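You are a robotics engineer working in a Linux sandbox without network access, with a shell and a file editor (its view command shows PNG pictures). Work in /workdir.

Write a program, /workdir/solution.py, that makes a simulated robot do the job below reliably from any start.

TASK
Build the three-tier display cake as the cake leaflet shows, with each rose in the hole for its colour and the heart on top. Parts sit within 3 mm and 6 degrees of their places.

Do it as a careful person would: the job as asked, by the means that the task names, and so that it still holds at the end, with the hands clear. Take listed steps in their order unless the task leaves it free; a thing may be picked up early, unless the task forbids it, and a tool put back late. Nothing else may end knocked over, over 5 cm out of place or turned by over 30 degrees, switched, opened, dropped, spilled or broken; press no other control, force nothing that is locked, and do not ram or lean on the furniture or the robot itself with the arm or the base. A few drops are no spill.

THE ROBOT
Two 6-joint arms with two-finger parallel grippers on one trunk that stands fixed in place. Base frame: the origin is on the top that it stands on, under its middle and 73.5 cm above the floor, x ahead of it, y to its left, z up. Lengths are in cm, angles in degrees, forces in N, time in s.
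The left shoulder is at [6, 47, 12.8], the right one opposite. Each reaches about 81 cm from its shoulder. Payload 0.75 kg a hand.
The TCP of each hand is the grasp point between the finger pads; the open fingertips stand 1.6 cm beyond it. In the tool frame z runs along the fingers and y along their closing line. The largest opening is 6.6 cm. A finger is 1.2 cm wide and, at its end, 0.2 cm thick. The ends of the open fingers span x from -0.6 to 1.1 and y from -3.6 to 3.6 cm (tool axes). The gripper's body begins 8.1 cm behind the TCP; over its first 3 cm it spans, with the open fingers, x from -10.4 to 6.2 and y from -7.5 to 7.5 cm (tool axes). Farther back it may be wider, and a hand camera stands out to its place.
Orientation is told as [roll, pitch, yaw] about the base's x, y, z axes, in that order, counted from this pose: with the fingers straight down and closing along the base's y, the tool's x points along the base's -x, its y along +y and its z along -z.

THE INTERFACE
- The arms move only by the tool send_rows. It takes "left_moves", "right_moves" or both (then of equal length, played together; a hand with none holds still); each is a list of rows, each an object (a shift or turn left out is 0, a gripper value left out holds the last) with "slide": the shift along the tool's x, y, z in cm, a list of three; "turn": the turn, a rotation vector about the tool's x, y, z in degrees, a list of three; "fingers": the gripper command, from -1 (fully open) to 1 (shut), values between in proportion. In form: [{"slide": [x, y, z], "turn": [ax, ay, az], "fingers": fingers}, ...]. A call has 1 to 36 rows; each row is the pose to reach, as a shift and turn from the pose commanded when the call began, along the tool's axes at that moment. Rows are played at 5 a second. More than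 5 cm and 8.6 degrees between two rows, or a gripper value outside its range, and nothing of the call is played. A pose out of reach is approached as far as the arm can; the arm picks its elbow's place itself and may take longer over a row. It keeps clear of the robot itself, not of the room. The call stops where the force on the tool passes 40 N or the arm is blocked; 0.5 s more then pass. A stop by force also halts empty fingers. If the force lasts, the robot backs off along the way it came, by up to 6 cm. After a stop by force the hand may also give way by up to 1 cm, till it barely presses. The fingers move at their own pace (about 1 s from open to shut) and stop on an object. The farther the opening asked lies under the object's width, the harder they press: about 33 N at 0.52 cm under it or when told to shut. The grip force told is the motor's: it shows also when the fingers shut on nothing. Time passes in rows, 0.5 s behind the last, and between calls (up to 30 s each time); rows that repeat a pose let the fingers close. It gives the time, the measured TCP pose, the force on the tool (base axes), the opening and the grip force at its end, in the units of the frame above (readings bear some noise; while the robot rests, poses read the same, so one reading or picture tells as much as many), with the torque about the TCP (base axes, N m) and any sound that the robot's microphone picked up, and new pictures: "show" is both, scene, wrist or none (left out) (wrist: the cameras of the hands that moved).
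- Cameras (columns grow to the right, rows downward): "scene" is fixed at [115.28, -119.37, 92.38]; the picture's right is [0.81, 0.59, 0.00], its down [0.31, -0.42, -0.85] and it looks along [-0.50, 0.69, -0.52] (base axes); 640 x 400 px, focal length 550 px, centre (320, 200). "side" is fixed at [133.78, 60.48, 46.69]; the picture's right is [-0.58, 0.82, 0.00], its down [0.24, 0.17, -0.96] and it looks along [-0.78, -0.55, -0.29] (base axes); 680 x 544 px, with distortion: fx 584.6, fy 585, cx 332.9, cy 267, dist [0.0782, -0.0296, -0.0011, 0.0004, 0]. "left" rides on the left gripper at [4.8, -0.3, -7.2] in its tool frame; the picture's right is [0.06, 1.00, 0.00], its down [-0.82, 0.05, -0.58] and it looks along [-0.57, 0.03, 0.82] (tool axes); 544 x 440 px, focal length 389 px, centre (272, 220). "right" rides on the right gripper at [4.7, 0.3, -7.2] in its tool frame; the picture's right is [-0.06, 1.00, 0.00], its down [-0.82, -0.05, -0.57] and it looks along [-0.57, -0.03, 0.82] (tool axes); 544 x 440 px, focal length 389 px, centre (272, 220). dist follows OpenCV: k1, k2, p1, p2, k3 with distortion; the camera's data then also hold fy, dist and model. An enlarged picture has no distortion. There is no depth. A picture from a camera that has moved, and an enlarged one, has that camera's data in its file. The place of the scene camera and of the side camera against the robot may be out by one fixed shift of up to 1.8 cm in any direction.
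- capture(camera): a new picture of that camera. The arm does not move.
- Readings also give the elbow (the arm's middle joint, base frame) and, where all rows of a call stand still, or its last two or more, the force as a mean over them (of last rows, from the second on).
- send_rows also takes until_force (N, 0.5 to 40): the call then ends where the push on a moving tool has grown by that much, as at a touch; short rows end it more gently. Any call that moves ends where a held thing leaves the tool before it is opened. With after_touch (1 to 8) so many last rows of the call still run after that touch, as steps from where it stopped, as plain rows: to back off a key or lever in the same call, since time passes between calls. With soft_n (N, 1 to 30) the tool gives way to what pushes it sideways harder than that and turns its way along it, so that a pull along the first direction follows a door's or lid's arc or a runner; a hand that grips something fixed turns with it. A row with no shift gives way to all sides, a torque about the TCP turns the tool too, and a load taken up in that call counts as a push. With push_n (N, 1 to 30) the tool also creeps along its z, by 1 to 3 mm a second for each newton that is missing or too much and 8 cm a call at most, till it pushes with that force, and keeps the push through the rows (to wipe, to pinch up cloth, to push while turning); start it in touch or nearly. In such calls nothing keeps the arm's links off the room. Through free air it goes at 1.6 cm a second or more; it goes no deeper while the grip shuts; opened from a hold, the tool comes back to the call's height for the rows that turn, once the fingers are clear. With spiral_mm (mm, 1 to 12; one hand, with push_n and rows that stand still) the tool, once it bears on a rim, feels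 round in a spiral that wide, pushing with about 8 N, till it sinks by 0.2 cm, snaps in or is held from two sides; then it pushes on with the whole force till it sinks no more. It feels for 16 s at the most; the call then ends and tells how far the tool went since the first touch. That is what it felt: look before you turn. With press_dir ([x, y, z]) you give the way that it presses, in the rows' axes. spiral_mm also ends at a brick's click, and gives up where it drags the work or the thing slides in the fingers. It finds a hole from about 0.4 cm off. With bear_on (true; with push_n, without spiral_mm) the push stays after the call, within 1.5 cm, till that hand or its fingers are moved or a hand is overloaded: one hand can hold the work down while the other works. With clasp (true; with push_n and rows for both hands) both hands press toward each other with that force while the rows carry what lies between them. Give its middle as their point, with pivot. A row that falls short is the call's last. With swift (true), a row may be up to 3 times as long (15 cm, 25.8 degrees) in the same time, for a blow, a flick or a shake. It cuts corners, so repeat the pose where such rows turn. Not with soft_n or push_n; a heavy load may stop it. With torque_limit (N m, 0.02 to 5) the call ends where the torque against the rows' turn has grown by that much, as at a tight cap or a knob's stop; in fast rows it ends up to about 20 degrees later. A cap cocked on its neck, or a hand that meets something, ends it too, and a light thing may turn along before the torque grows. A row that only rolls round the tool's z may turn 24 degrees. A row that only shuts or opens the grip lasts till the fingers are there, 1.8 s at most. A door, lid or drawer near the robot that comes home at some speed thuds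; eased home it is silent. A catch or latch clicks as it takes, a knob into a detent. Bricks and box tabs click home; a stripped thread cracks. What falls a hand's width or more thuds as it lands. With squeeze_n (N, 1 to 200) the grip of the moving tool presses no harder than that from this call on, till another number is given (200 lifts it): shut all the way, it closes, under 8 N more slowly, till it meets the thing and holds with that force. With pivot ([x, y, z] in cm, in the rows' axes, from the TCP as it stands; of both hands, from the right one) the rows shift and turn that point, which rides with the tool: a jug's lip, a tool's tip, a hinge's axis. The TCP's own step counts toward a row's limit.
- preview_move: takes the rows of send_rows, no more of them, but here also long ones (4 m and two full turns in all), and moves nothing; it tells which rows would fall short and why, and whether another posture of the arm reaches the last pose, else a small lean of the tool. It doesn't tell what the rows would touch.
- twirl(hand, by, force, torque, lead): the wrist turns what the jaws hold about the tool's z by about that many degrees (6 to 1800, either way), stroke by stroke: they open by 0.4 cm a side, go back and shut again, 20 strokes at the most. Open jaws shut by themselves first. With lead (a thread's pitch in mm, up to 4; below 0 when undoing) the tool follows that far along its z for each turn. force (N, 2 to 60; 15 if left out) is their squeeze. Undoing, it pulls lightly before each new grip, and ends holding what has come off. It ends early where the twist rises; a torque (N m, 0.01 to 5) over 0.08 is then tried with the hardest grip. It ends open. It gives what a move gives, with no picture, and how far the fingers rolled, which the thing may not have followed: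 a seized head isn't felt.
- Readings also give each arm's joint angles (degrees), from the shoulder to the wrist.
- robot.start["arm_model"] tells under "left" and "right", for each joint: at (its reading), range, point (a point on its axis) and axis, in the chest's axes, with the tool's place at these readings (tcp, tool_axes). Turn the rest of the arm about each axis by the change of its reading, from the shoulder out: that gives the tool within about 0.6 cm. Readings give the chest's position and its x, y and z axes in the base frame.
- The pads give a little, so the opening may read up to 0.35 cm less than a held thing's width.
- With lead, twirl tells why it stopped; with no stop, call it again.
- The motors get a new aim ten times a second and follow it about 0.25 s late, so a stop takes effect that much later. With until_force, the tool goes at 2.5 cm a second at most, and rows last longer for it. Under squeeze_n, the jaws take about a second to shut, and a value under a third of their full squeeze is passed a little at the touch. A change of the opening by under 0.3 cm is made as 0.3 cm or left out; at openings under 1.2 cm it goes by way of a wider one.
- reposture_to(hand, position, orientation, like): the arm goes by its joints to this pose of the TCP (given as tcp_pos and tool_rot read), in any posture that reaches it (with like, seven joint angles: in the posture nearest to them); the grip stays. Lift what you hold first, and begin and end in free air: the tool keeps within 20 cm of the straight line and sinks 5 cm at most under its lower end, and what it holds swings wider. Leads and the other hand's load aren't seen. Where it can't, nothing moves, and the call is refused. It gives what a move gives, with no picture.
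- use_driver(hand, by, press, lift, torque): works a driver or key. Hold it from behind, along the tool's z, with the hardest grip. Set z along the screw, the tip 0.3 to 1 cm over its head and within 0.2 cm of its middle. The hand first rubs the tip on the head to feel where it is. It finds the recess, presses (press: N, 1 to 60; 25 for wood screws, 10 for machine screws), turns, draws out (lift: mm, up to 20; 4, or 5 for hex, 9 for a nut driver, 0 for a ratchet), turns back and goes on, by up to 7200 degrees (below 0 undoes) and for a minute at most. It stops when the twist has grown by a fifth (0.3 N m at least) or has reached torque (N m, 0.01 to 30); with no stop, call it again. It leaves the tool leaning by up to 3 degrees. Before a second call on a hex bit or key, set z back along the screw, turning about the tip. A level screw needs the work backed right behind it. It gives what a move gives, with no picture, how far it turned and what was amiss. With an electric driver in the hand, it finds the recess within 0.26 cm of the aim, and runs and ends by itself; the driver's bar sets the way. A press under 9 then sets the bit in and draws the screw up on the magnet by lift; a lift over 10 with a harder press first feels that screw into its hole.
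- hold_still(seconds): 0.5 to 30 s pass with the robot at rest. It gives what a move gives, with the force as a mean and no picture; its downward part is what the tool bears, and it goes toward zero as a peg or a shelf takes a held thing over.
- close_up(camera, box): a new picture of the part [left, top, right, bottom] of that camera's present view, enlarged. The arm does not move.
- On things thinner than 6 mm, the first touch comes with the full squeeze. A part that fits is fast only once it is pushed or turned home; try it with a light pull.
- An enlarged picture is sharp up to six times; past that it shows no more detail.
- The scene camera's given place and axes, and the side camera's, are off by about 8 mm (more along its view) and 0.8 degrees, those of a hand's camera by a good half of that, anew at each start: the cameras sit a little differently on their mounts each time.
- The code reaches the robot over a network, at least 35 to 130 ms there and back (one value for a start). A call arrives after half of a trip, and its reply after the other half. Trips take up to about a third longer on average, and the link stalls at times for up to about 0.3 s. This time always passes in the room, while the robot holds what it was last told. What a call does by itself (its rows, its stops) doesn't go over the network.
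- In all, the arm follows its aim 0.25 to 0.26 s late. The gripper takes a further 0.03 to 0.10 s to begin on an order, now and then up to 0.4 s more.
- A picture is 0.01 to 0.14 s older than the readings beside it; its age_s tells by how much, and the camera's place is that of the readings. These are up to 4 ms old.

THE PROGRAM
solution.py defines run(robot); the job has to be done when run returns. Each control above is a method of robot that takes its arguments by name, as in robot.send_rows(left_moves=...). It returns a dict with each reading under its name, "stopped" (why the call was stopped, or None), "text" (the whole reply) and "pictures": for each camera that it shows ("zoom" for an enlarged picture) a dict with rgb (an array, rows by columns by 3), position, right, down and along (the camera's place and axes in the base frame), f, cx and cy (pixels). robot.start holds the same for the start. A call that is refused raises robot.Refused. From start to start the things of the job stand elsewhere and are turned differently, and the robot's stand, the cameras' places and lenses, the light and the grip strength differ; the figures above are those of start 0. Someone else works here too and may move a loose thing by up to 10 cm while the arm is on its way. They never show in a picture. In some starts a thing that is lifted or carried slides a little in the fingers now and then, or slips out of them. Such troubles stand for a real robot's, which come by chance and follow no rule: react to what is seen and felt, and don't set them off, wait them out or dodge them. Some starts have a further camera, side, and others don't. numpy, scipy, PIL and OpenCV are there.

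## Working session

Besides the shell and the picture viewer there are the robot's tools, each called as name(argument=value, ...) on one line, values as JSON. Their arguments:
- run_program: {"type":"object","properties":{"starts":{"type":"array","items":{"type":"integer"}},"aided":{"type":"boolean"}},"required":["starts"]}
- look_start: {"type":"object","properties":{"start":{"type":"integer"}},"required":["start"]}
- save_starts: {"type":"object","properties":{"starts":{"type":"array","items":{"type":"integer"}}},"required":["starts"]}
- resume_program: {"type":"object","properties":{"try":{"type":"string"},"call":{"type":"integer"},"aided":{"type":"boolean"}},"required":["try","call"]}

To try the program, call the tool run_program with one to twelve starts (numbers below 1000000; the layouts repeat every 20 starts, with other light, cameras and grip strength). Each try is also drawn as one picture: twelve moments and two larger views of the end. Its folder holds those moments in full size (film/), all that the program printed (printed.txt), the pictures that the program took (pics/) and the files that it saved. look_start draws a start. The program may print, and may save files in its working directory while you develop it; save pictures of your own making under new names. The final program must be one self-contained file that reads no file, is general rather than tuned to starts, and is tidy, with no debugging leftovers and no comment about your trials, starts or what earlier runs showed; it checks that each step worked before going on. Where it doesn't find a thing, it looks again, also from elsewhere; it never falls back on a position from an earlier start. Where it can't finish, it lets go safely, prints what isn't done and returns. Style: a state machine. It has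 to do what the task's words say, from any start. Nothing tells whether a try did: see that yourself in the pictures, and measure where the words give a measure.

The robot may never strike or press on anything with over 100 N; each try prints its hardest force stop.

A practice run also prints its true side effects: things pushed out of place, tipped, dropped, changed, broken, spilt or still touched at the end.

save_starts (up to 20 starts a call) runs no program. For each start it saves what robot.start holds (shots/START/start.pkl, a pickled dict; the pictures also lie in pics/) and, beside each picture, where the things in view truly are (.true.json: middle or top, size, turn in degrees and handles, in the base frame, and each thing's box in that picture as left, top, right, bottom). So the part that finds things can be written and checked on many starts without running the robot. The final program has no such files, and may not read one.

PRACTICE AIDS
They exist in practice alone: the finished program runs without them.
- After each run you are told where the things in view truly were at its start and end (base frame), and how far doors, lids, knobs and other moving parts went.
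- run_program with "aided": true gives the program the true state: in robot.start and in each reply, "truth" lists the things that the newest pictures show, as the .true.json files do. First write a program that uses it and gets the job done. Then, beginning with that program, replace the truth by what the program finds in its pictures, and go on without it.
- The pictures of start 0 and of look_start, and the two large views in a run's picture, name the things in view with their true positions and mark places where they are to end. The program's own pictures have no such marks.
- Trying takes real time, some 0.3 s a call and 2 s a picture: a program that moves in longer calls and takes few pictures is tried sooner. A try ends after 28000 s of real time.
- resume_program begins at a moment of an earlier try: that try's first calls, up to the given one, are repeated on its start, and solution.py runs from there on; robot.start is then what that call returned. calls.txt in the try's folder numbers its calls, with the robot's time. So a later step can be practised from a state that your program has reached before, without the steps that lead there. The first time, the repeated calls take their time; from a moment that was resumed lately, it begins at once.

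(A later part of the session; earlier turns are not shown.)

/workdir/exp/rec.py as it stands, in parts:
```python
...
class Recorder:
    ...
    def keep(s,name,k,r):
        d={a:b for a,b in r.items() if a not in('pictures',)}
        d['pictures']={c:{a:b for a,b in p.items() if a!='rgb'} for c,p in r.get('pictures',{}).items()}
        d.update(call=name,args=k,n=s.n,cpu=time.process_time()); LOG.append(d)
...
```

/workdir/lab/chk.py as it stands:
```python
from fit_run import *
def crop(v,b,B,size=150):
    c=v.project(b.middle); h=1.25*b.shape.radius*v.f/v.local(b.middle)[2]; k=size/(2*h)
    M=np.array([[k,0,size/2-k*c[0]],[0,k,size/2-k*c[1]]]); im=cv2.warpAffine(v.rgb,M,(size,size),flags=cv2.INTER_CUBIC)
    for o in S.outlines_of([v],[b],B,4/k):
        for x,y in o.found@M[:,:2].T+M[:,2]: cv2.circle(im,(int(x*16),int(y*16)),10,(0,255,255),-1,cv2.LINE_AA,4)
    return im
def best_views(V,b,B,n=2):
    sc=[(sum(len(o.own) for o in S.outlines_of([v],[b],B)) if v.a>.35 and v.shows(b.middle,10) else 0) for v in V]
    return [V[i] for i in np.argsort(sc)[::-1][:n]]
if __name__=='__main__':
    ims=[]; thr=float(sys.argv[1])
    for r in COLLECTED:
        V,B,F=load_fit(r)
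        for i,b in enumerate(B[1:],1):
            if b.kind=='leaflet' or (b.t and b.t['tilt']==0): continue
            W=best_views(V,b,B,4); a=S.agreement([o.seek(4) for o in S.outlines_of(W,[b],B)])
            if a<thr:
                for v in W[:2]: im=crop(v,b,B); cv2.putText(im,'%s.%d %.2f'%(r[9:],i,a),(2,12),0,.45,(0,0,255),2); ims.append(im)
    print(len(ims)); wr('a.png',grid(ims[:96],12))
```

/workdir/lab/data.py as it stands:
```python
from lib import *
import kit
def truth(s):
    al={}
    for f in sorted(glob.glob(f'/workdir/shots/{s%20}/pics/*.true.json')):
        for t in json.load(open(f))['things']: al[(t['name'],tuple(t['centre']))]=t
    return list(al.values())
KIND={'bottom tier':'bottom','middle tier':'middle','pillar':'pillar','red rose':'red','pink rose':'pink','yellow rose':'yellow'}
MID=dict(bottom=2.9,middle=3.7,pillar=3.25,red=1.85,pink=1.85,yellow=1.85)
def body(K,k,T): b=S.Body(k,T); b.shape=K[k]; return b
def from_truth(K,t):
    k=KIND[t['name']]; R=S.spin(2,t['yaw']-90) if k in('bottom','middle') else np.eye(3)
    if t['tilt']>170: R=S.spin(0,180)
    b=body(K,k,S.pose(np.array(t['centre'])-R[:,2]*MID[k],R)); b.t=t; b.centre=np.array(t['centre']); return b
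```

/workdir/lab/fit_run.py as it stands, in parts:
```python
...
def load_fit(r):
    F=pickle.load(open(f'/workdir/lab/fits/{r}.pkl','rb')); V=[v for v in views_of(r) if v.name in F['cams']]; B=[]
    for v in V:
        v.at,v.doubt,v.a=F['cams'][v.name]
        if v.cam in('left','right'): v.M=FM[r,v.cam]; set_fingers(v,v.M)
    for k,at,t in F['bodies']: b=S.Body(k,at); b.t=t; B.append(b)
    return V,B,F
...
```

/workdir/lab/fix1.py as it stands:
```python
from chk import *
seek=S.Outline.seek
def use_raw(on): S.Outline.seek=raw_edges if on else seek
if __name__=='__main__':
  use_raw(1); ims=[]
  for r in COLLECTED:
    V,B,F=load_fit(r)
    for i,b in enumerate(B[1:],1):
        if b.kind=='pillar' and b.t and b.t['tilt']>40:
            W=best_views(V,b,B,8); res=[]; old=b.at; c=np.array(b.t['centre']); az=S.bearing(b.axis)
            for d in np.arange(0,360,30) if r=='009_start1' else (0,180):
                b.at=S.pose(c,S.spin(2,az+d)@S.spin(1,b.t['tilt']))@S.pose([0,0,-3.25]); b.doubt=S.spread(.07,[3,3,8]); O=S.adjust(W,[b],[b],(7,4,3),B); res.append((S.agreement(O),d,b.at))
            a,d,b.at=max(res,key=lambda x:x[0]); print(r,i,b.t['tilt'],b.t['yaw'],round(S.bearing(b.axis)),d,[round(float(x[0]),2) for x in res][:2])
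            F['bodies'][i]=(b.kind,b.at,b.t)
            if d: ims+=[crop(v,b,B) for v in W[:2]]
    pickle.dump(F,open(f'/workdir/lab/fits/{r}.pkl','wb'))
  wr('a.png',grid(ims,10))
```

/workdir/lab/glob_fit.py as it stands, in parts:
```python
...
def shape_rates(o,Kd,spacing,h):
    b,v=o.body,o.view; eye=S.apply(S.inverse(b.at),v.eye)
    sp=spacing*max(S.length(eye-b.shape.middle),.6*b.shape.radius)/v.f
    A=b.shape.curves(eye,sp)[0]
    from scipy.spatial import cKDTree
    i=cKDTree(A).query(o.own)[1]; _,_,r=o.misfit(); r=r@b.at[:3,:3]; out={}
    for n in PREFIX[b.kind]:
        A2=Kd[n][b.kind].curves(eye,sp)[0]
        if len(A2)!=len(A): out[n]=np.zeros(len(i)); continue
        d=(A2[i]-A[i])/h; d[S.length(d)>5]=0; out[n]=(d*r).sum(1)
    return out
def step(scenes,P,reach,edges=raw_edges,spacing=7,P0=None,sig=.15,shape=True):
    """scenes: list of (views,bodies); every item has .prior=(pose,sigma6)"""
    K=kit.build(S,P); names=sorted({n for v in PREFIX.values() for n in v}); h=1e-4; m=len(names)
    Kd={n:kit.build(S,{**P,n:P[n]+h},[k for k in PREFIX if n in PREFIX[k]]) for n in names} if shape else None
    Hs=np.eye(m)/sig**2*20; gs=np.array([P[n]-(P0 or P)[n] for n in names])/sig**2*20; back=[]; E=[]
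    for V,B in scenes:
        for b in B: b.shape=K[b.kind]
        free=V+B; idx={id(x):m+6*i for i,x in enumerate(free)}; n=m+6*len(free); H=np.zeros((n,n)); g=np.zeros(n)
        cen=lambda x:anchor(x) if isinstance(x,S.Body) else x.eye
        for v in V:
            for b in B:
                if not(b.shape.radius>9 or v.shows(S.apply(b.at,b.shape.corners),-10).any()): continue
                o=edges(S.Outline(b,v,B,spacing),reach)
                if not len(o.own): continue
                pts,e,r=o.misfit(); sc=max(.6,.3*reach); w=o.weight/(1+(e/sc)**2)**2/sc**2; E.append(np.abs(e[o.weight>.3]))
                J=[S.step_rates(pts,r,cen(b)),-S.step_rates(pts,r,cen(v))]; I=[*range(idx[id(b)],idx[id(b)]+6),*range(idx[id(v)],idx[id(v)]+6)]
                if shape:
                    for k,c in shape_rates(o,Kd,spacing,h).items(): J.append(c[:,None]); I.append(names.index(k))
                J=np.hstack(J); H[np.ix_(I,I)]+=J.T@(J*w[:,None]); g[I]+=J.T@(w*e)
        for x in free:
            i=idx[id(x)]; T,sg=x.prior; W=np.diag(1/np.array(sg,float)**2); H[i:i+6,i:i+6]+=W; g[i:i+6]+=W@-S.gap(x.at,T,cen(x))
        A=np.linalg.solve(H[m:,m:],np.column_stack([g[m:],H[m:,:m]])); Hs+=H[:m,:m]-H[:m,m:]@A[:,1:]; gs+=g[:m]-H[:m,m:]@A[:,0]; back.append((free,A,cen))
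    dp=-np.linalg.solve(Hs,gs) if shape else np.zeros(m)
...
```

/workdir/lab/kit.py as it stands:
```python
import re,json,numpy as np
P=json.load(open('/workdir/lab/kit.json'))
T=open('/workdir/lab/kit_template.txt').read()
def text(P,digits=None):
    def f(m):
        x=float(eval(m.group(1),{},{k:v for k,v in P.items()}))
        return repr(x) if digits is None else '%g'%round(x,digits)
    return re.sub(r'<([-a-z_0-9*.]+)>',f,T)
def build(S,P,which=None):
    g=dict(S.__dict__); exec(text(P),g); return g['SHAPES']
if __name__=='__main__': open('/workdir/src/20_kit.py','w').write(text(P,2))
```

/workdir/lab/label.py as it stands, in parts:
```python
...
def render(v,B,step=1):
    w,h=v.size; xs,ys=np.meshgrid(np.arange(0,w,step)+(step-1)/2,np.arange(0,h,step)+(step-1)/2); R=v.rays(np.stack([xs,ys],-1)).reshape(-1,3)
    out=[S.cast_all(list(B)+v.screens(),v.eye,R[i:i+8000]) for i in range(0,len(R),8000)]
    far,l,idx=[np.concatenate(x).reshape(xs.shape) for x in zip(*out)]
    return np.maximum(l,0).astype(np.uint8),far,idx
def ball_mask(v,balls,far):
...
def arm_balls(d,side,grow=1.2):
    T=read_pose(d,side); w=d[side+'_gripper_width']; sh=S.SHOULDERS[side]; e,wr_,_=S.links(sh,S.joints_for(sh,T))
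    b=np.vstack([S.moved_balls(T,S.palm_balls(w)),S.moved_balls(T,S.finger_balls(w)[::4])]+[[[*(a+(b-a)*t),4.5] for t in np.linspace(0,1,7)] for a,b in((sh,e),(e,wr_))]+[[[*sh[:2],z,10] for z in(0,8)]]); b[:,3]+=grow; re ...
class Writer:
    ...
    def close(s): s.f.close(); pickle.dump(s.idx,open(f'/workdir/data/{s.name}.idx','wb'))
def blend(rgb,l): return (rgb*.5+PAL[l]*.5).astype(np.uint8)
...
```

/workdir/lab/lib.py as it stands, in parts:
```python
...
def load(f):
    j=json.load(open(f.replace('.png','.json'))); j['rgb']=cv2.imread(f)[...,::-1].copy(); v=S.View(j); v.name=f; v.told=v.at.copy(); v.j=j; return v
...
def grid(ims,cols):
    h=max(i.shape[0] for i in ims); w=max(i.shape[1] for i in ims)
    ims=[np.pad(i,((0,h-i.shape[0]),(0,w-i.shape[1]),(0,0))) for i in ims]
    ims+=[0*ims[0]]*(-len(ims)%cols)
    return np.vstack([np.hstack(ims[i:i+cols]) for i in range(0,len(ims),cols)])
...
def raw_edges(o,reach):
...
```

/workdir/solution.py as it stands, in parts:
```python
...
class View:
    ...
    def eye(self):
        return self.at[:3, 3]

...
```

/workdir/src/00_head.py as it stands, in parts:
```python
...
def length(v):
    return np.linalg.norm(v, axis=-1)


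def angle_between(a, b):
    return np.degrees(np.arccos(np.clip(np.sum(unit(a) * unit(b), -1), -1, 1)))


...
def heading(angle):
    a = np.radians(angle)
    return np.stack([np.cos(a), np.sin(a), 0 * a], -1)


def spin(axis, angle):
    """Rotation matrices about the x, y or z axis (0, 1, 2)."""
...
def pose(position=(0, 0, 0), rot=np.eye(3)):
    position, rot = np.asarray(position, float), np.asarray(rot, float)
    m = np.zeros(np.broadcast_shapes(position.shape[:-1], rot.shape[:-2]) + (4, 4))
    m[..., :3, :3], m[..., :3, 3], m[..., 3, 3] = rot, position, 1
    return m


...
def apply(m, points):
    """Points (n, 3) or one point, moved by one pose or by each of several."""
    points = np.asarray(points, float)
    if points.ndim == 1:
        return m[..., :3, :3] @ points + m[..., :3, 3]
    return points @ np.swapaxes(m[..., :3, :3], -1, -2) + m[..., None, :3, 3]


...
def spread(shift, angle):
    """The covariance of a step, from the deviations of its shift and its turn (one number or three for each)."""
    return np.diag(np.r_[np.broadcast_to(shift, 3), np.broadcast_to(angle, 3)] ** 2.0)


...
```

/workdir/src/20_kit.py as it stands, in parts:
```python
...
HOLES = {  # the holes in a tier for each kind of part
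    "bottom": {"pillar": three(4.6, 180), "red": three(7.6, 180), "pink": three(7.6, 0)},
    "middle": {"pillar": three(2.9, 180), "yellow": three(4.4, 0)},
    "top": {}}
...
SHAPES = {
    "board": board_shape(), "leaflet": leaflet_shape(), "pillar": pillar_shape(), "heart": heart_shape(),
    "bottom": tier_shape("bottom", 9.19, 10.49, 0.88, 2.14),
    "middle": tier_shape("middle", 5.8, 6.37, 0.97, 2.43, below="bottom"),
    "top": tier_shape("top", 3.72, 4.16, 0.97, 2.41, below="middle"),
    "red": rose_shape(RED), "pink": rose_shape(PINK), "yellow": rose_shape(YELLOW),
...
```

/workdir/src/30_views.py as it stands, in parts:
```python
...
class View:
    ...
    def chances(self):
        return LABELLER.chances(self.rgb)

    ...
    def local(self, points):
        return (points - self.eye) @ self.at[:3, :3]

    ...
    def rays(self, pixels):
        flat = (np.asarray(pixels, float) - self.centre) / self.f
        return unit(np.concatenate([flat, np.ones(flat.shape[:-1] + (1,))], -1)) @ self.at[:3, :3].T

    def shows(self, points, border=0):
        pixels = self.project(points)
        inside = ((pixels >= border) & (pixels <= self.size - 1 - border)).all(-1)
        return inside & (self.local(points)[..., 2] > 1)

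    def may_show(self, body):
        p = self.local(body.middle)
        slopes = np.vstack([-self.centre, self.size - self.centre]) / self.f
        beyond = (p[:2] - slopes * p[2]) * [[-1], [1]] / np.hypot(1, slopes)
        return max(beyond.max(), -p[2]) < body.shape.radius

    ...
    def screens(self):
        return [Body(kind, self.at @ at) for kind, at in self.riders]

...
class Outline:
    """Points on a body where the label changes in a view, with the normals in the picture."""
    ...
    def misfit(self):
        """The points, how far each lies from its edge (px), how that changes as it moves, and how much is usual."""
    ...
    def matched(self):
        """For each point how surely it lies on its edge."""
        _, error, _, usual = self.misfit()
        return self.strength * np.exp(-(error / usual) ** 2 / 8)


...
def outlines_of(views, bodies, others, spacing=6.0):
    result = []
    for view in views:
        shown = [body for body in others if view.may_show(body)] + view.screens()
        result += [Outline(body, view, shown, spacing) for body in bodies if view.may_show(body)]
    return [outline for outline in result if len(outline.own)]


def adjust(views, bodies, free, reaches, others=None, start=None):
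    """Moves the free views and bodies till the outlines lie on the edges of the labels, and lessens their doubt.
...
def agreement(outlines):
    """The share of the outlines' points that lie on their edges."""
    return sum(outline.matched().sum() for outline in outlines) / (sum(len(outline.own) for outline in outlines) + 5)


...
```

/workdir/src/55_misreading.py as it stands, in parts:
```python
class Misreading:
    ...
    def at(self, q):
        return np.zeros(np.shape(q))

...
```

View /workdir/v/a.png

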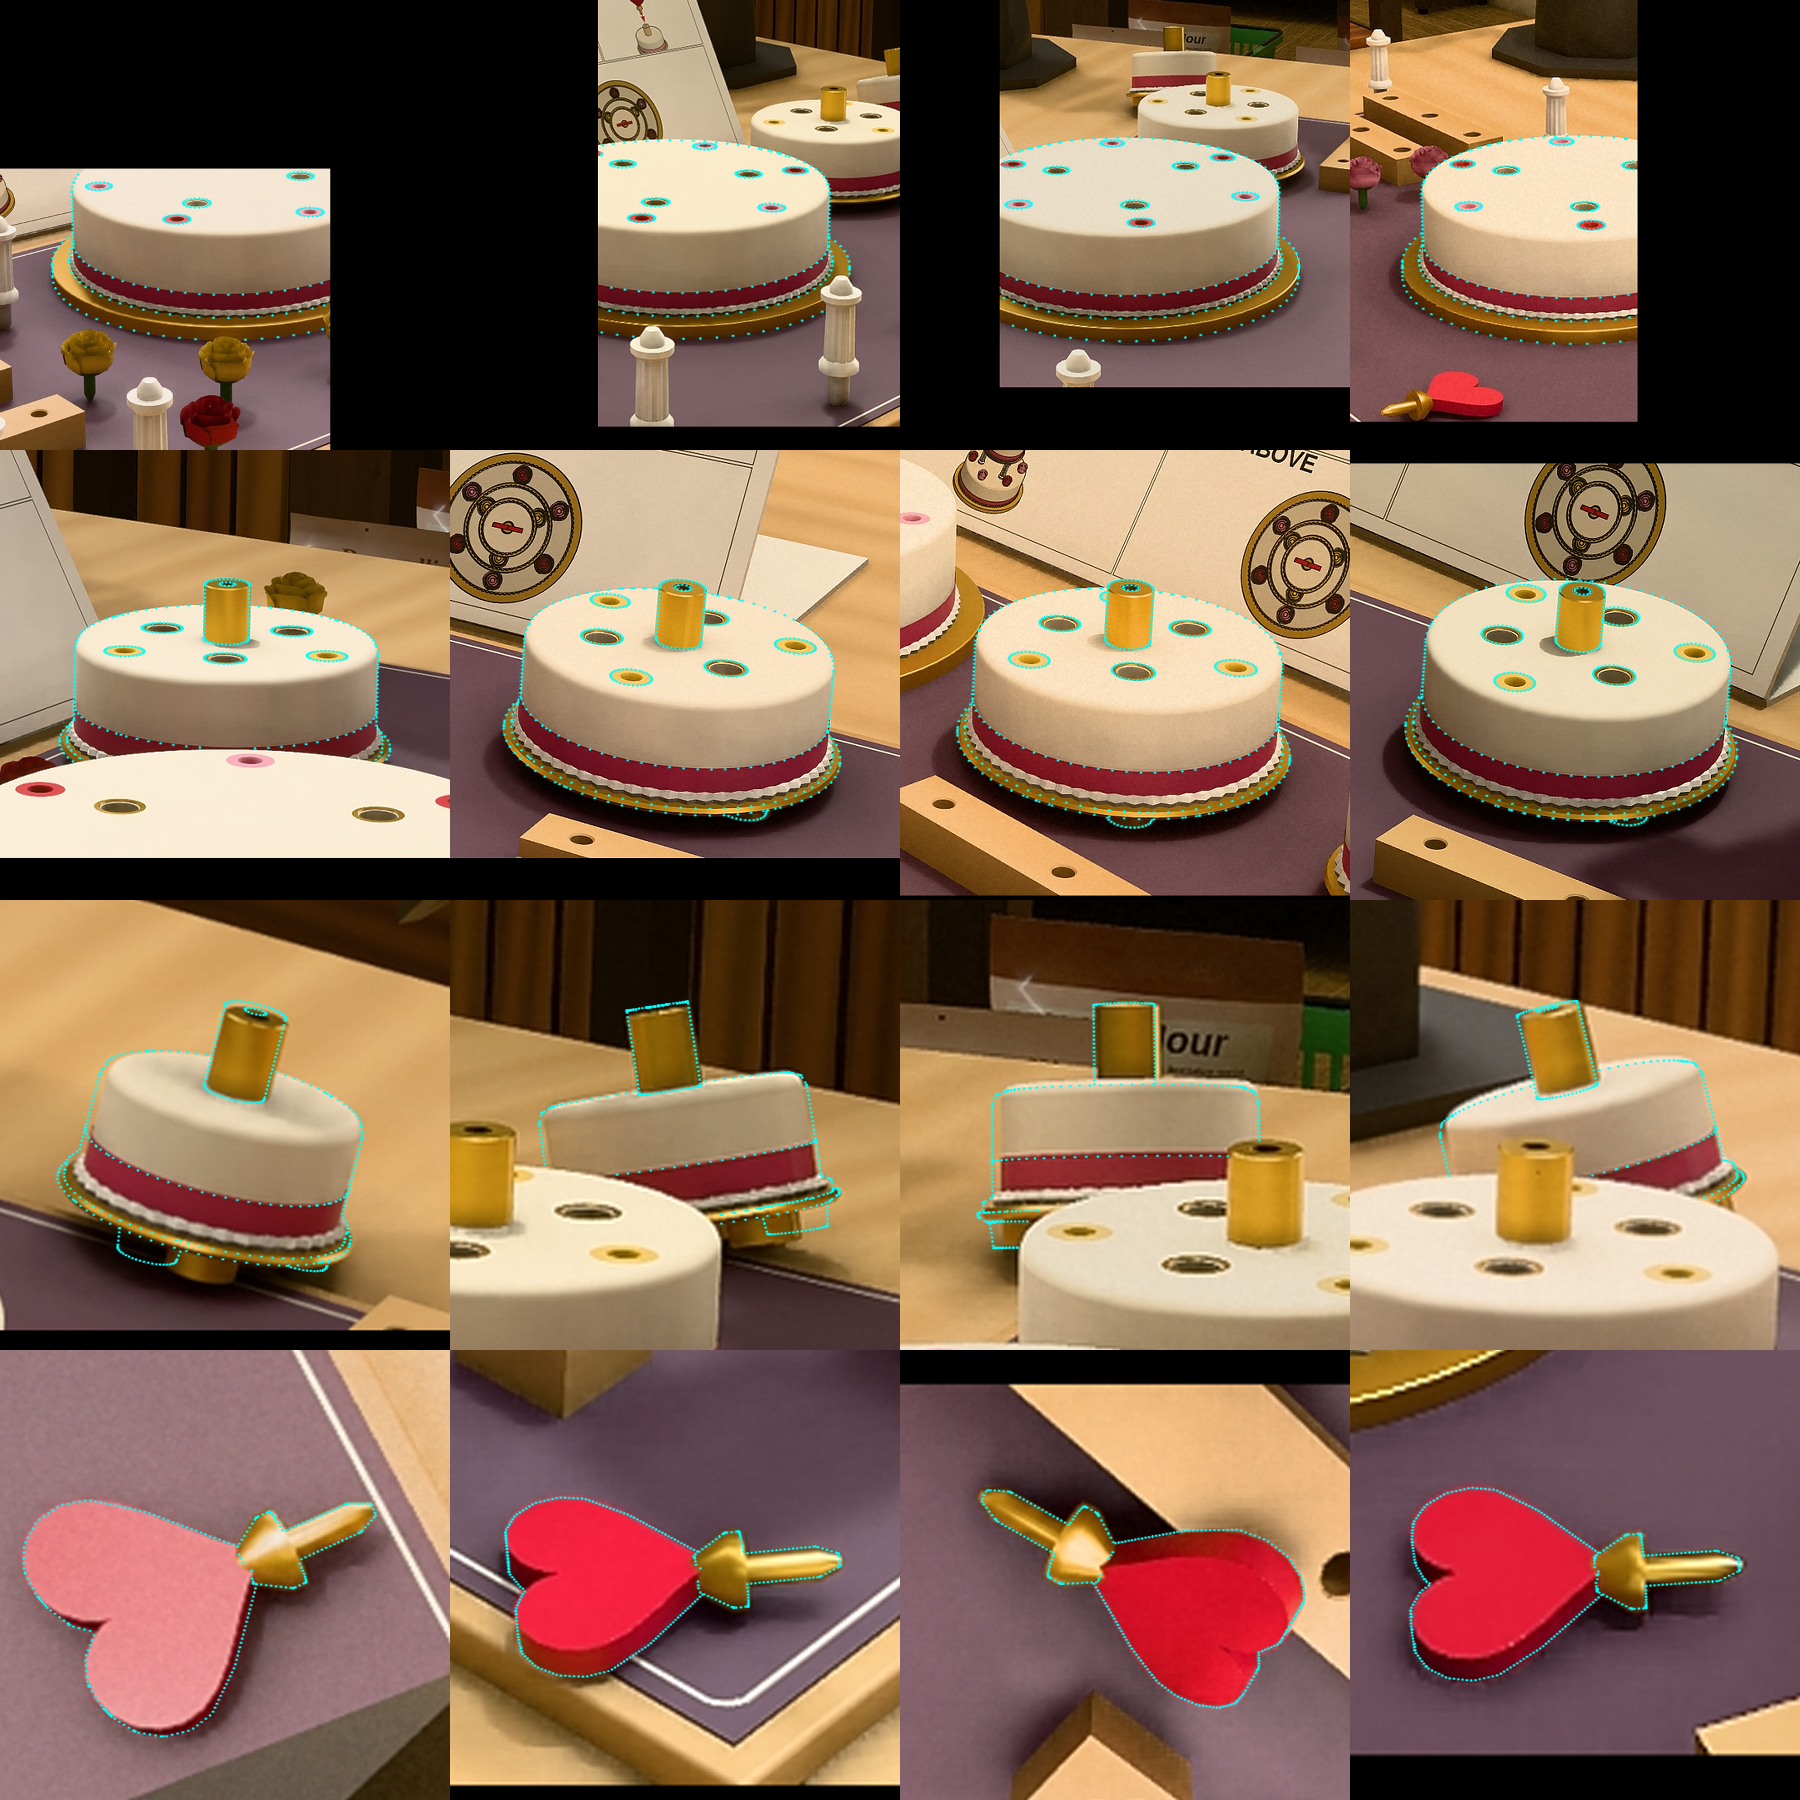

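```bash
cd /workdir && python3 - <<'EOF'
s=open('lab/glob_fit.py').read()
s=s.replace("_,_,r=o.misfit()","_,_,r,_=o.misfit()").replace("o=edges(S.Outline(b,v,B,spacing),reach)","o=edges(S.Outline(b,v,near,spacing),reach)").replace("            for b in B:\n                if not(b.shape.radius>9 or v.shows(S.apply(b.at,b.shape.corners),-10).any()): continue","            near=[b for b in B if v.may_show(b)]+v.screens()\n            for b in B:\n                if not v.may_show(b): continue")
s=s.replace("pts,e,r=o.misfit(); sc=max(.6,.3*reach); w=o.weight/","pts,e,r,_=o.misfit(); sc=np.maximum(np.hypot(.5,.01*v.f/v.local(pts)[:,2]),.3*reach); w=o.strength/").replace("o.weight>.3","o.strength>.3")
open('lab/glob_fit.py','w').write(s)
EOF
cat > lab/fix2.py <<'EOF'
from fix1 import *
def foot_yaw(V,b,B):
    W=[v for v in V if v.a>.35 and v.shows(b.middle,10) and (v.zoom or v.cam in('left','right'))]; at=b.at; res=[]
    for a in range(0,120,4):
        b.at=at@S.pose(rot=S.spin(2,a)); tot=0
        for o in S.outlines_of(W,[b],B,3):
            m=(o.inner==S.FOOT)&(o.outer==-1); raw_edges(o,3); tot+=(o.matched()[m]-.3).sum()
        res.append(tot)
    a=4*np.argmax(res); b.at=at@S.pose(rot=S.spin(2,a)); return W,np.array(res)
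if __name__=='__main__':
  use_raw(1); ims=[]
  for r in COLLECTED:
    V,B,F=load_fit(r)
    for i,b in enumerate(B):
        if b.kind!='top': continue
        W=best_views(V,b,B,10); b.doubt=S.spread(.3,3); S.adjust(W,[b],[b],(4,3),B)
        W,res=foot_yaw(V,b,B); b.doubt=S.spread(.3,3); S.adjust(W,[b],[b],(4,3),B); F['bodies'][i]=(b.kind,b.at,b.t)
        n=[sum((o.inner==S.FOOT).sum() for o in S.outlines_of([v],[b],B,3)) for v in W]
        for j in np.argsort(n)[::-1][:2]: im=crop(W[j],b,B,200); cv2.putText(im,'%s %d'%(r[9:],res.max()),(2,12),0,.45,(0,0,255),2); ims.append(im)
        print(r,res.max().round(),S.apply(b.at,S.HOLES['middle']['pillar'])[:,2],S.angle_between(b.axis,S.UP).round(1))
    pickle.dump(F,open(f'/workdir/lab/fits/{r}.pkl','wb'))
  wr('a.png',grid(ims,8))
EOF
python3 lab/fix2.py
```

```text
009_start0 31.0 [1.1  0.3  1.48] 13.9
009_start1 11.0 [1.32 0.19 0.06] 16.0
010_start10 18.0 [0.33 1.5  1.54] 15.9
010_start22 18.0 [0.19 1.45 0.29] 16.3
010_start26 23.0 [1.65 1.04 0.23] 16.5
010_start27 10.0 [1.25 1.24 1.21] 0.5
010_start3 19.0 [1.21 1.26 1.25] 0.7
010_start4 11.0 [1.54 0.35 0.31] 16.1
010_start5 42.0 [0.35 1.49 1.33] 14.3
010_start8 7.0 [0.1  0.5  0.41] 4.8
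010_start9 21.0 [0.33 1.51 0.27] 16.1
011_start11 19.0 [1.19 1.21 1.21] 0.3
011_start12 11.0 [-0.01  0.75  1.41] 16.3
011_start14 28.0 [0.35 0.3  1.48] 15.4
011_start15 11.0 [1.45 1.44 0.25] 16.0
011_start16 9.0 [1.13 1.12 1.14] 0.2
011_start18 9.0 [1.14 1.14 1.11] 0.4
011_start19 33.0 [1.24 1.81 0.34] 17.1
```

View /workdir/v/a.png

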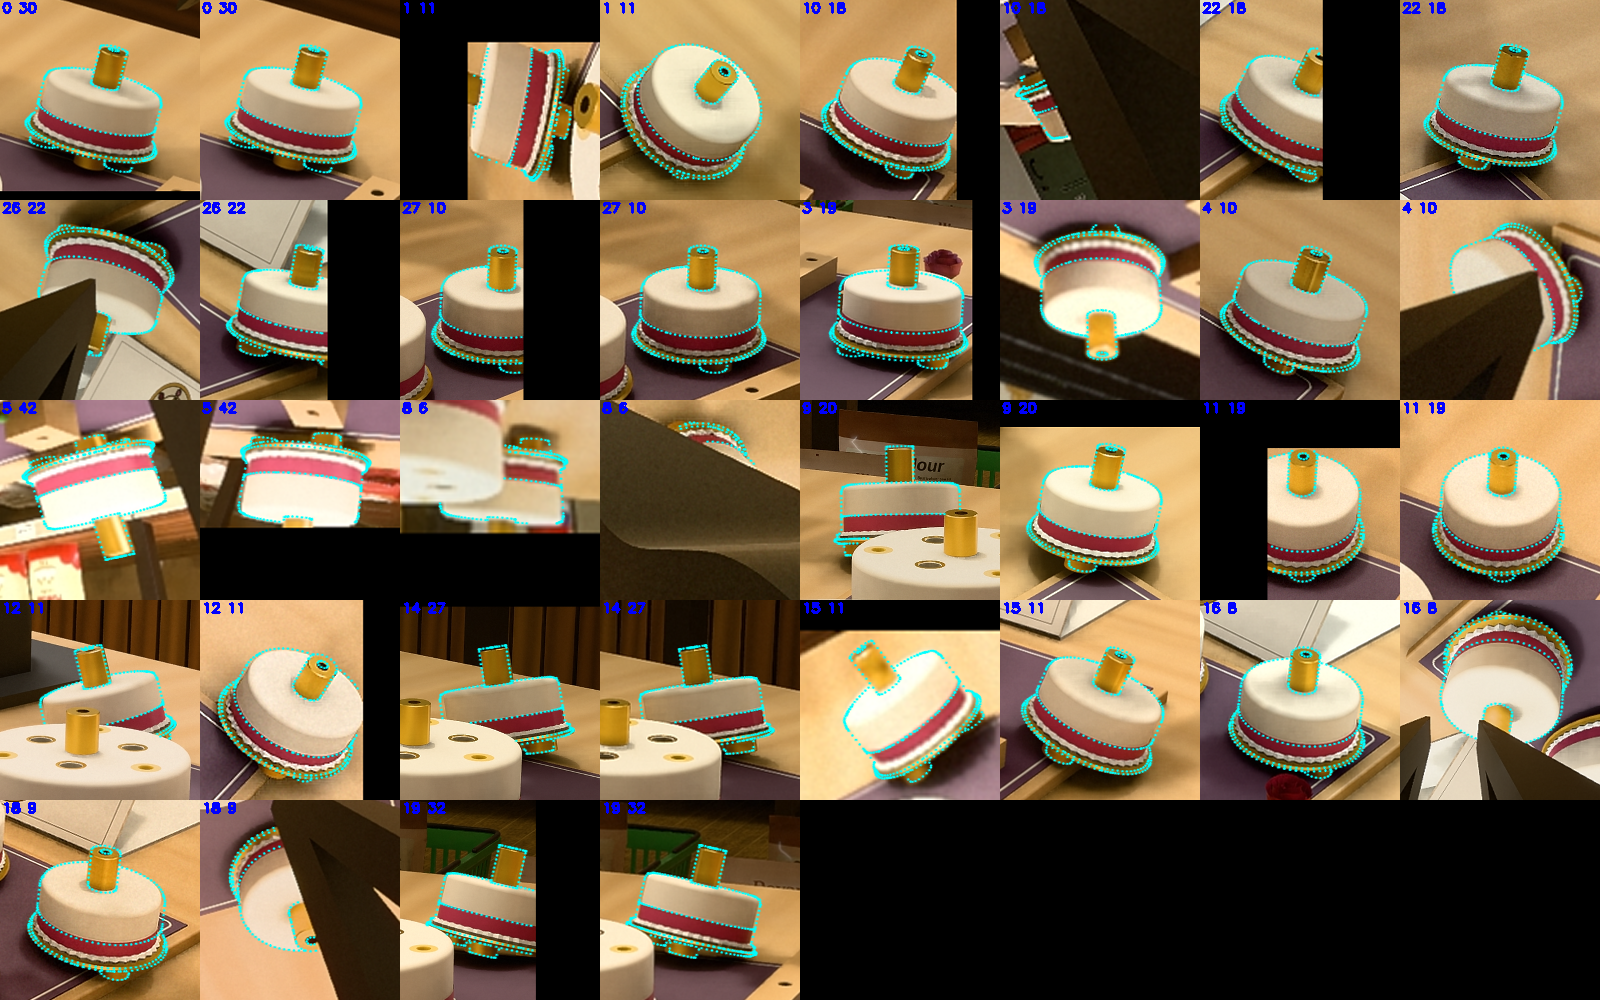

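```bash
cd /workdir && cat > lab/g4.py <<'EOF'
from fix1 import *
import glob_fit as G
scenes=[]
for r in sys.argv[2:] or [COLLECTED[i] for i in(0,2,3,5,7,8,10,11,12,14,15,19)]:
    V,B,F=load_fit(r); H=[v for v in V if v.a>.4 and v.cam in('left','right')]
    H.sort(key=lambda v:v.eye[2]); V=H[:16]+H[16::4]+[v for v in V if v.cam=='side' and v.a>.3][:4]
    for v in V: v.prior=(v.at,[1,1,1,2,2,2]) if v.cam!='side' else (v.at,[.3,.3,.3,.2,.2,.2])
    use_raw(1); keep=[]
    for b in B:
        a=S.agreement([o.seek(3) for o in S.outlines_of(V,[b],B)])
        if a<.4 and b.kind not in('board','leaflet'): print('drop',r,b.kind,round(a,2)); continue
        keep.append(b)
        if b.kind=='board': xy=np.where(np.abs(np.abs(b.at[:2,3]-[45,0])-2.5)<.15,[45,0]+2.5*np.sign(b.at[:2,3]-[45,0]),b.at[:2,3]); b.prior=(S.pose([*xy,0]),[.003,.003,.001,.001,.001,.003] if r not in('010_start27','011_start15') else [.1,.1,.001,.001,.001,.003])
        elif b.kind=='leaflet': b.prior=(b.at,[1,1,.001,.001,.001,3])
        elif b.t and b.t['tilt'] in(0,180): b.prior=(from_truth(S.SHAPES,b.t).at,[.01,.01,.01 if 'tier' not in b.t['name'] else .002,.1,.1,.1])
        else: b.prior=(b.at,[.2,.2,.2,3,3,3])
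    scenes.append((V,keep))
P=dict(kit.P)
for reach in eval(sys.argv[1]): sd=G.step(scenes,P,reach,P0=kit.P,spacing=9)
print({k:(round(float(P[k]),2),round(float(P[k]-kit.P[k]),2)) for k in sd if abs(P[k]-kit.P[k])>.012})
json.dump(P,open('/workdir/lab/kit_new.json','w'))
EOF
time python3 lab/g4.py 5,5,4,3,3,2.5
```

```text
drop 009_start0 pink 0.37
drop 009_start0 yellow 0.4
drop 010_start10 red 0.37
drop 010_start22 red 0.38
drop 010_start22 pink 0.38
drop 010_start22 red 0.23
drop 010_start22 pink 0.39
drop 010_start27 yellow 0.34
drop 010_start4 red 0.38
drop 010_start4 pink 0.38
drop 010_start4 heart 0.33
drop 010_start5 yellow 0.39
drop 010_start9 pink 0.38
drop 010_start9 yellow 0.3
drop 011_start11 yellow 0.39
drop 011_start14 red 0.4
drop 011_start15 red 0.39
drop 011_start15 red 0.23
drop 011_start15 pink 0.38
drop 011_start15 yellow 0.39
drop 011_start15 yellow 0.35
drop 011_start19 pink 0.39
drop 011_start19 yellow 0.37
reach 5 median px 0.454 max dp 0.175 ax
reach 5 median px 0.302 max dp 0.036 t_top
reach 4 median px 0.276 max dp 0.025 t_ice
reach 3 median px 0.262 max dp 0.024 l_d
reach 3 median px 0.252 max dp 0.012 l_d
reach 2.5 median px 0.247 max dp 0.012 p_z5
{'ax': (-6.5, -0.19), 'b_plate': (10.55, 0.06), 'b_pz': (0.82, -0.06), 'b_rib': (2.17, 0.03), 'bx': (-0.5, -0.15), 'cx': (6.0, -0.1), 'dx': (12.5, -0.06), 'ex': (7.51, -0.04), 'ey': (27.5, 0.01), 'foot': (0.95, 0.03), 'foot0': (0.88, 0.05), 'footz': (0.79, 0.06), 'fx': (14.01, -0.03), 'fy': (27.5, 0.02), 'fz': (3.21, 0.01), 'h_bx': (1.53, 0.03), 'h_cz': (4.98, -0.03), 'h_r2': (0.71, 0.02), 'h_r4': (0.3, -0.02), 'h_z2': (1.76, -0.03), 'h_z4': (2.68, 0.02), 'kb': (0.32, 0.02), 'knob': (0.87, 0.02), 'l_d': (-19.16, -0.14), 'l_w': (20.97, 0.02), 'm_knob': (7.28, 0.02), 'm_pz': (0.99, 0.02), 'm_rib':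 (2.46, 0.03), 'm_top': (5.09, 0.02), 'mx0': (-9.94, -0.08), 'mx1': (20.72, 0.02), 'my': (37.22, 0.12), 'my1': (37.19, 0.09), 'p_r0': (0.42, 0.03), 'p_r1': (0.57, 0.02), 'p_r7': (0.56, -0.04), 'p_r9': (0.31, 0.02), 'p_rc': (0.99, 0.01), 'p_z1': (0.31, -0.07), 'p_z2': (1.77, 0.02), 'p_z3': (2.06, -0.05), 'p_z4': (2.43, -0.04), 'p_z5': (5.27, -0.06), 'p_z6': (5.47, -0.03), 'p_z7': (5.78, 0.11), 'p_z8': (6.11, 0.08), 'pb': (0.61, 0.01), 'pl': (7.81, 0.06), 'pz': (3.17, 0.07), 'r_r0': (0.05, -0.03), 'r_r2': (0.63, 0.01), 'r_r3': (1.04, -0.03), 'r_r4': (1.25, 0.01), 'r_r5': (1.34, 0.04), 'r_r6': (0.95, 0.02), 'r_z1': (0.45, 0.03), 'r_z2': (1.67, 0.03), 'r_z6': (3.43, 0.02), 'rb': (0.37, 0.01), 'ring': (0.78, 0.02), 'rl': (7.8, 0.04), 'round': (0.35, -0.05), 'ry': (27.5, 0.1), 'rz': (2.99, 0.02), 't_ice': (3.6, -0.12), 't_knob': (6.68, -0.07), 't_rib': (2.47, 0.05), 't_top': (4.49, 0.12)}
real	6m7.896s
user	5m20.667s
sys	0m1.225s
```

```bash
cd /workdir && python3 - <<'EOF'
import json
P=json.load(open('lab/kit_new.json'))
P.update(ax=-6.5,bx=-.5,cx=6,dx=12.5,ex=7.5,fx=14,ry=27.5,ey=27.5,fy=27.5,pitch=6,pw=1.5,rw=1.2,pl=7.8,rl=7.8,fw=1.4,pz=3.2,rz=3.0,fz=3.2,my=37.2,my1=37.2,b_top=5.8,b_ice=9.2,m_ice=5.8,t_ice=3.6,m_top=5.1,t_top=4.5,m_knob=7.3,t_knob=6.7,b_pil=4.6,b_rose=7.6,m_pil=2.9,m_rose=4.4,footz=.8,m_pz=1.0,l_w=21,p_z9=6.5,p_z7=5.8,p_z2=1.8)
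P={k:round(v,3) for k,v in P.items()}
json.dump(P,open('lab/kit.json','w')); print(P)
EOF
python3 lab/kit.py; cat > lab/l1.py <<'EOF'
"""refits collected runs with raw edges and writes labels: l1.py name indices"""
from fix1 import *
Wt=Writer(sys.argv[1]); ims=[]; FOOTOK='10 22 4 5 9 14 15 3 27 11'.split()
for r in [COLLECTED[int(i)] for i in sys.argv[2:]]:
    V,B,F=load_fit(r); use_raw(1)
    for b in B:
        if b.kind=='board':
            xy=np.where(np.abs(np.abs(b.at[:2,3]-[45,0])-2.5)<.15,[45,0]+2.5*np.sign(b.at[:2,3]-[45,0]),b.at[:2,3]+[.08,.04]); b.at=S.pose([*xy,0]); b.doubt=S.spread([.03,.03,.001],.001)
        elif b.kind=='leaflet': b.doubt=S.spread([1,1,.001],[.001,.001,2])
        elif b.t and b.t['tilt'] in(0,180): b.at=from_truth(S.SHAPES,b.t).at; b.doubt=S.spread([.025,.025,.01],[.1,.1,.3])
        else: b.doubt=S.spread(.15,3)
    for v in V: v.doubt=S.spread(.3,.6 if v.cam in('left','right') else .15)
    O=S.adjust(V,B,V+B,(5,4,3))
    for v in V: v.raw=S.agreement([o for o in O if o.view is v])
    bad=[b for b in B if S.agreement([o for o in O if o.body is b])<dict(pillar=.5,heart=.45,top=.4).get(b.kind,.22)]
    F['cams']={v.name:(v.at,v.doubt,v.a) for v in V}; F['raw']={v.name:v.raw for v in V}; F['bodies']=[(b.kind,b.at,b.t) for b in B]; pickle.dump(F,open(f'/workdir/lab/fits/{r}.pkl','wb'))
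    n=0; fam=[]
    for k in F['miss']+[b.kind for b in bad if b.kind=='heart']: fam+={'heart':[S.RED,S.PINK,S.HEART,S.PIN,S.YELLOW],'top':[S.ICING,S.TRIM,S.KNOB,S.PLATE,S.PILLAR]}.get(k) or S.SHAPES[k].labels
    for v in V:
        if v.raw<.45 or (v.a<.25 and v.cam in('left','right')) or (v.cam=='scene' and not v.zoom and v.i!=3): continue
        l,far,idx=render(v,B); balls=[[*b.middle,b.shape.radius+.4] for b in bad]
        for (name,c),i in F['moved'].items(): balls+=[[*c,9]]*(v.i>=i-12)
        m=ball_mask(v,balls,np.where(l==S.FINGER,far,far+1.5))
        for side in('left','right'):
            if side!=v.cam: m|=ball_mask(v,arm_balls(v.reading,side),far)
        top=[b for b in B if b.kind=='top']
        if top and r[9:] not in FOOTOK: m|=ball_mask(v,[[*S.apply(top[0].at,p+[0,0,.3]),1] for p in 2.9*S.heading(np.arange(0,360,20))],far)&~np.isin(l,(S.ICING,S.TRIM,S.KNOB,S.PLATE))
        if fam:
            p=cv2.resize(v.chances[...,fam].sum(2),l.shape[::-1])>.5; p&=~(cv2.dilate(np.isin(l,fam).astype(np.uint8),np.ones((7,7)))>0)&(l!=S.FINGER)
            ys,xs=np.nonzero(p); d=v.rays(np.column_stack([xs,ys])); q=v.eye+d*((v.eye[2]-2)/np.maximum(-d[:,2],1e-3))[:,None]; p[ys,xs]=(q[:,0]>20)&(q[:,0]<78)&(np.abs(q[:,1])<58)
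            p=cv2.morphologyEx(p.astype(np.uint8),cv2.MORPH_OPEN,np.ones((4,4))); k=int(np.clip(4.5*v.f/S.length(v.eye-[50,20,0]),15,90))
            m|=cv2.dilate(p,cv2.getStructuringElement(cv2.MORPH_ELLIPSE,(k,k)))>0; del v.chances
        l[m]=255; Wt.add(v.rgb,l); n+=1
        if n%25==7: ims.append(blend(v.rgb,l)[::2,::2][:220,:320])
    print(r,n,'/',len(V),np.percentile([v.raw for v in V],[5,20,50,90]),'bad',[b.kind for b in bad],flush=True)
Wt.close(); wr(sys.argv[1]+'.png',grid(ims,5))
EOF
df -h /workdir | tail -1
(python3 lab/l1.py c1a 0 1 2 3 4 5 6 7 8 9 > /tmp/f0.log 2>&1 &) ; python3 lab/l1.py c1b 10 11 12 13 14 15 16 17 18 19 > /tmp/f1.log 2>&1; sleep 20; cat /tmp/f0.log /tmp/f1.log
```

```text
{'mx0': -9.941, 'mx1': 20.723, 'my': 37.2, 'my1': 37.2, 'bw': 0.7, 'ax': -6.5, 'bx': -0.5, 'cx': 6, 'dx': 12.5, 'ex': 7.5, 'fx': 14, 'ry': 27.5, 'ey': 27.5, 'fy': 27.5, 'pitch': 6, 'pw': 1.5, 'rw': 1.2, 'pl': 7.8, 'rl': 7.8, 'fw': 1.4, 'pz': 3.2, 'rz': 3.0, 'fz': 3.2, 'pb': 0.614, 'rb': 0.367, 'b_ice': 9.2, 'b_top': 5.8, 'b_plate': 10.554, 'b_pz': 0.82, 'b_rib': 2.171, 'b_pil': 4.6, 'b_rose': 7.6, 'round': 0.345, 'ring': 0.775, 'sock': 0.8, 'm_ice': 5.8, 'm_top': 5.1, 'm_plate': 6.367, 'm_pz': 1.0, 'm_rib': 2.463, 'm_pil': 2.9, 'm_rose': 4.4, 'm_knob': 7.3, 'knob': 0.868, 't_ice': 3.6, 't_top': 4.5, 't_plate': 4.169, 't_knob': 6.7, 't_rib': 2.467, 'foot': 0.954, 'foot0': 0.879, 'footz': 0.8, 'kb': 0.324, 'p_r0': 0.422, 'p_z1': 0.315, 'p_r1': 0.565, 'p_z2': 1.8, 'p_rc': 0.987, 'p_z3': 2.062, 'p_z4': 2.429, 'p_r4': 0.759, 'p_z5': 5.265, 'p_r5': 0.701, 'p_z6': 5.467, 'p_z7': 5.8, 'p_r7': 0.555, 'p_z8': 6.11, 'p_r9': 0.313, 'p_z9': 6.5, 'r_r0': 0.055, 'r_z1': 0.455, 'r_r1': 0.284, 'r_z2': 1.666, 'r_r2': 0.632, 'r_z3': 1.957, 'r_r3': 1.037, 'r_r4': 1.248, 'r_r5': 1.343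, 'r_r6': 0.949, 'r_z6': 3.431, 'r_z7': 3.686, 'h_z2': 1.756, 'h_r2': 0.715, 'h_z3': 2.057, 'h_z4': 2.683, 'h_r4': 0.304, 'h_t': 0.306, 'h_z0': 2.473, 'h_cx': 1.101, 'h_cz': 4.979, 'h_r': 1.135, 'h_bx': 1.527, 'h_bz': 3.733, 'h_x0': 0.1, 'f_a': 0.994, 'f_b': -0.004, 'f_t': 0.157, 'f_in': 0.614, 'f_out': 2.905, 'f_xa': 2.207, 'f_xb': -2.225, 'g_x': 1.763, 'g_z': -4.913, 'g_r': 1.051, 'g_y': 0.501, 'l_w': 21, 'l_x': -13.537, 'l_z': 27.011, 'l_d': -19.16, 'bead': 0.28, 'h_r1': 0.28}
/dev/vda        252G  2.4G   79G   3% /
009_start0 52 / 54 [0.68 0.71 0.75 0.79] bad []
009_start1 52 / 55 [0.59 0.69 0.74 0.8 ] bad []
010_start10 50 / 53 [0.65 0.69 0.73 0.79] bad []
010_start22 27 / 28 [0.72 0.73 0.77 0.83] bad []
010_start26 47 / 51 [0.65 0.7  0.76 0.81] bad []
010_start27 52 / 54 [0.64 0.7  0.74 0.8 ] bad []
010_start3 48 / 51 [0.6  0.7  0.73 0.81] bad []
010_start4 48 / 51 [0.68 0.7  0.74 0.78] bad ['heart']
010_start5 51 / 54 [0.64 0.68 0.73 0.82] bad []
010_start8 51 / 54 [0.63 0.69 0.73 0.82] bad []
010_start9 51 / 53 [0.6  0.67 0.74 0.8 ] bad []
011_start11 56 / 60 [0.61 0.68 0.74 0.79] bad []
011_start12 58 / 61 [0.69 0.72 0.75 0.81] bad []
011_start13 49 / 54 [0.65 0.71 0.76 0.84] bad []
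011_start14 49 / 53 [0.63 0.71 0.74 0.81] bad []
011_start15 50 / 55 [0.63 0.66 0.73 0.82] bad []
011_start16 54 / 58 [0.63 0.68 0.73 0.78] bad []
011_start17 51 / 53 [0.63 0.72 0.75 0.82] bad []
011_start18 55 / 58 [0.62 0.71 0.74 0.8 ] bad []
011_start19 51 / 53 [0.65 0.71 0.76 0.8 ] bad []
```

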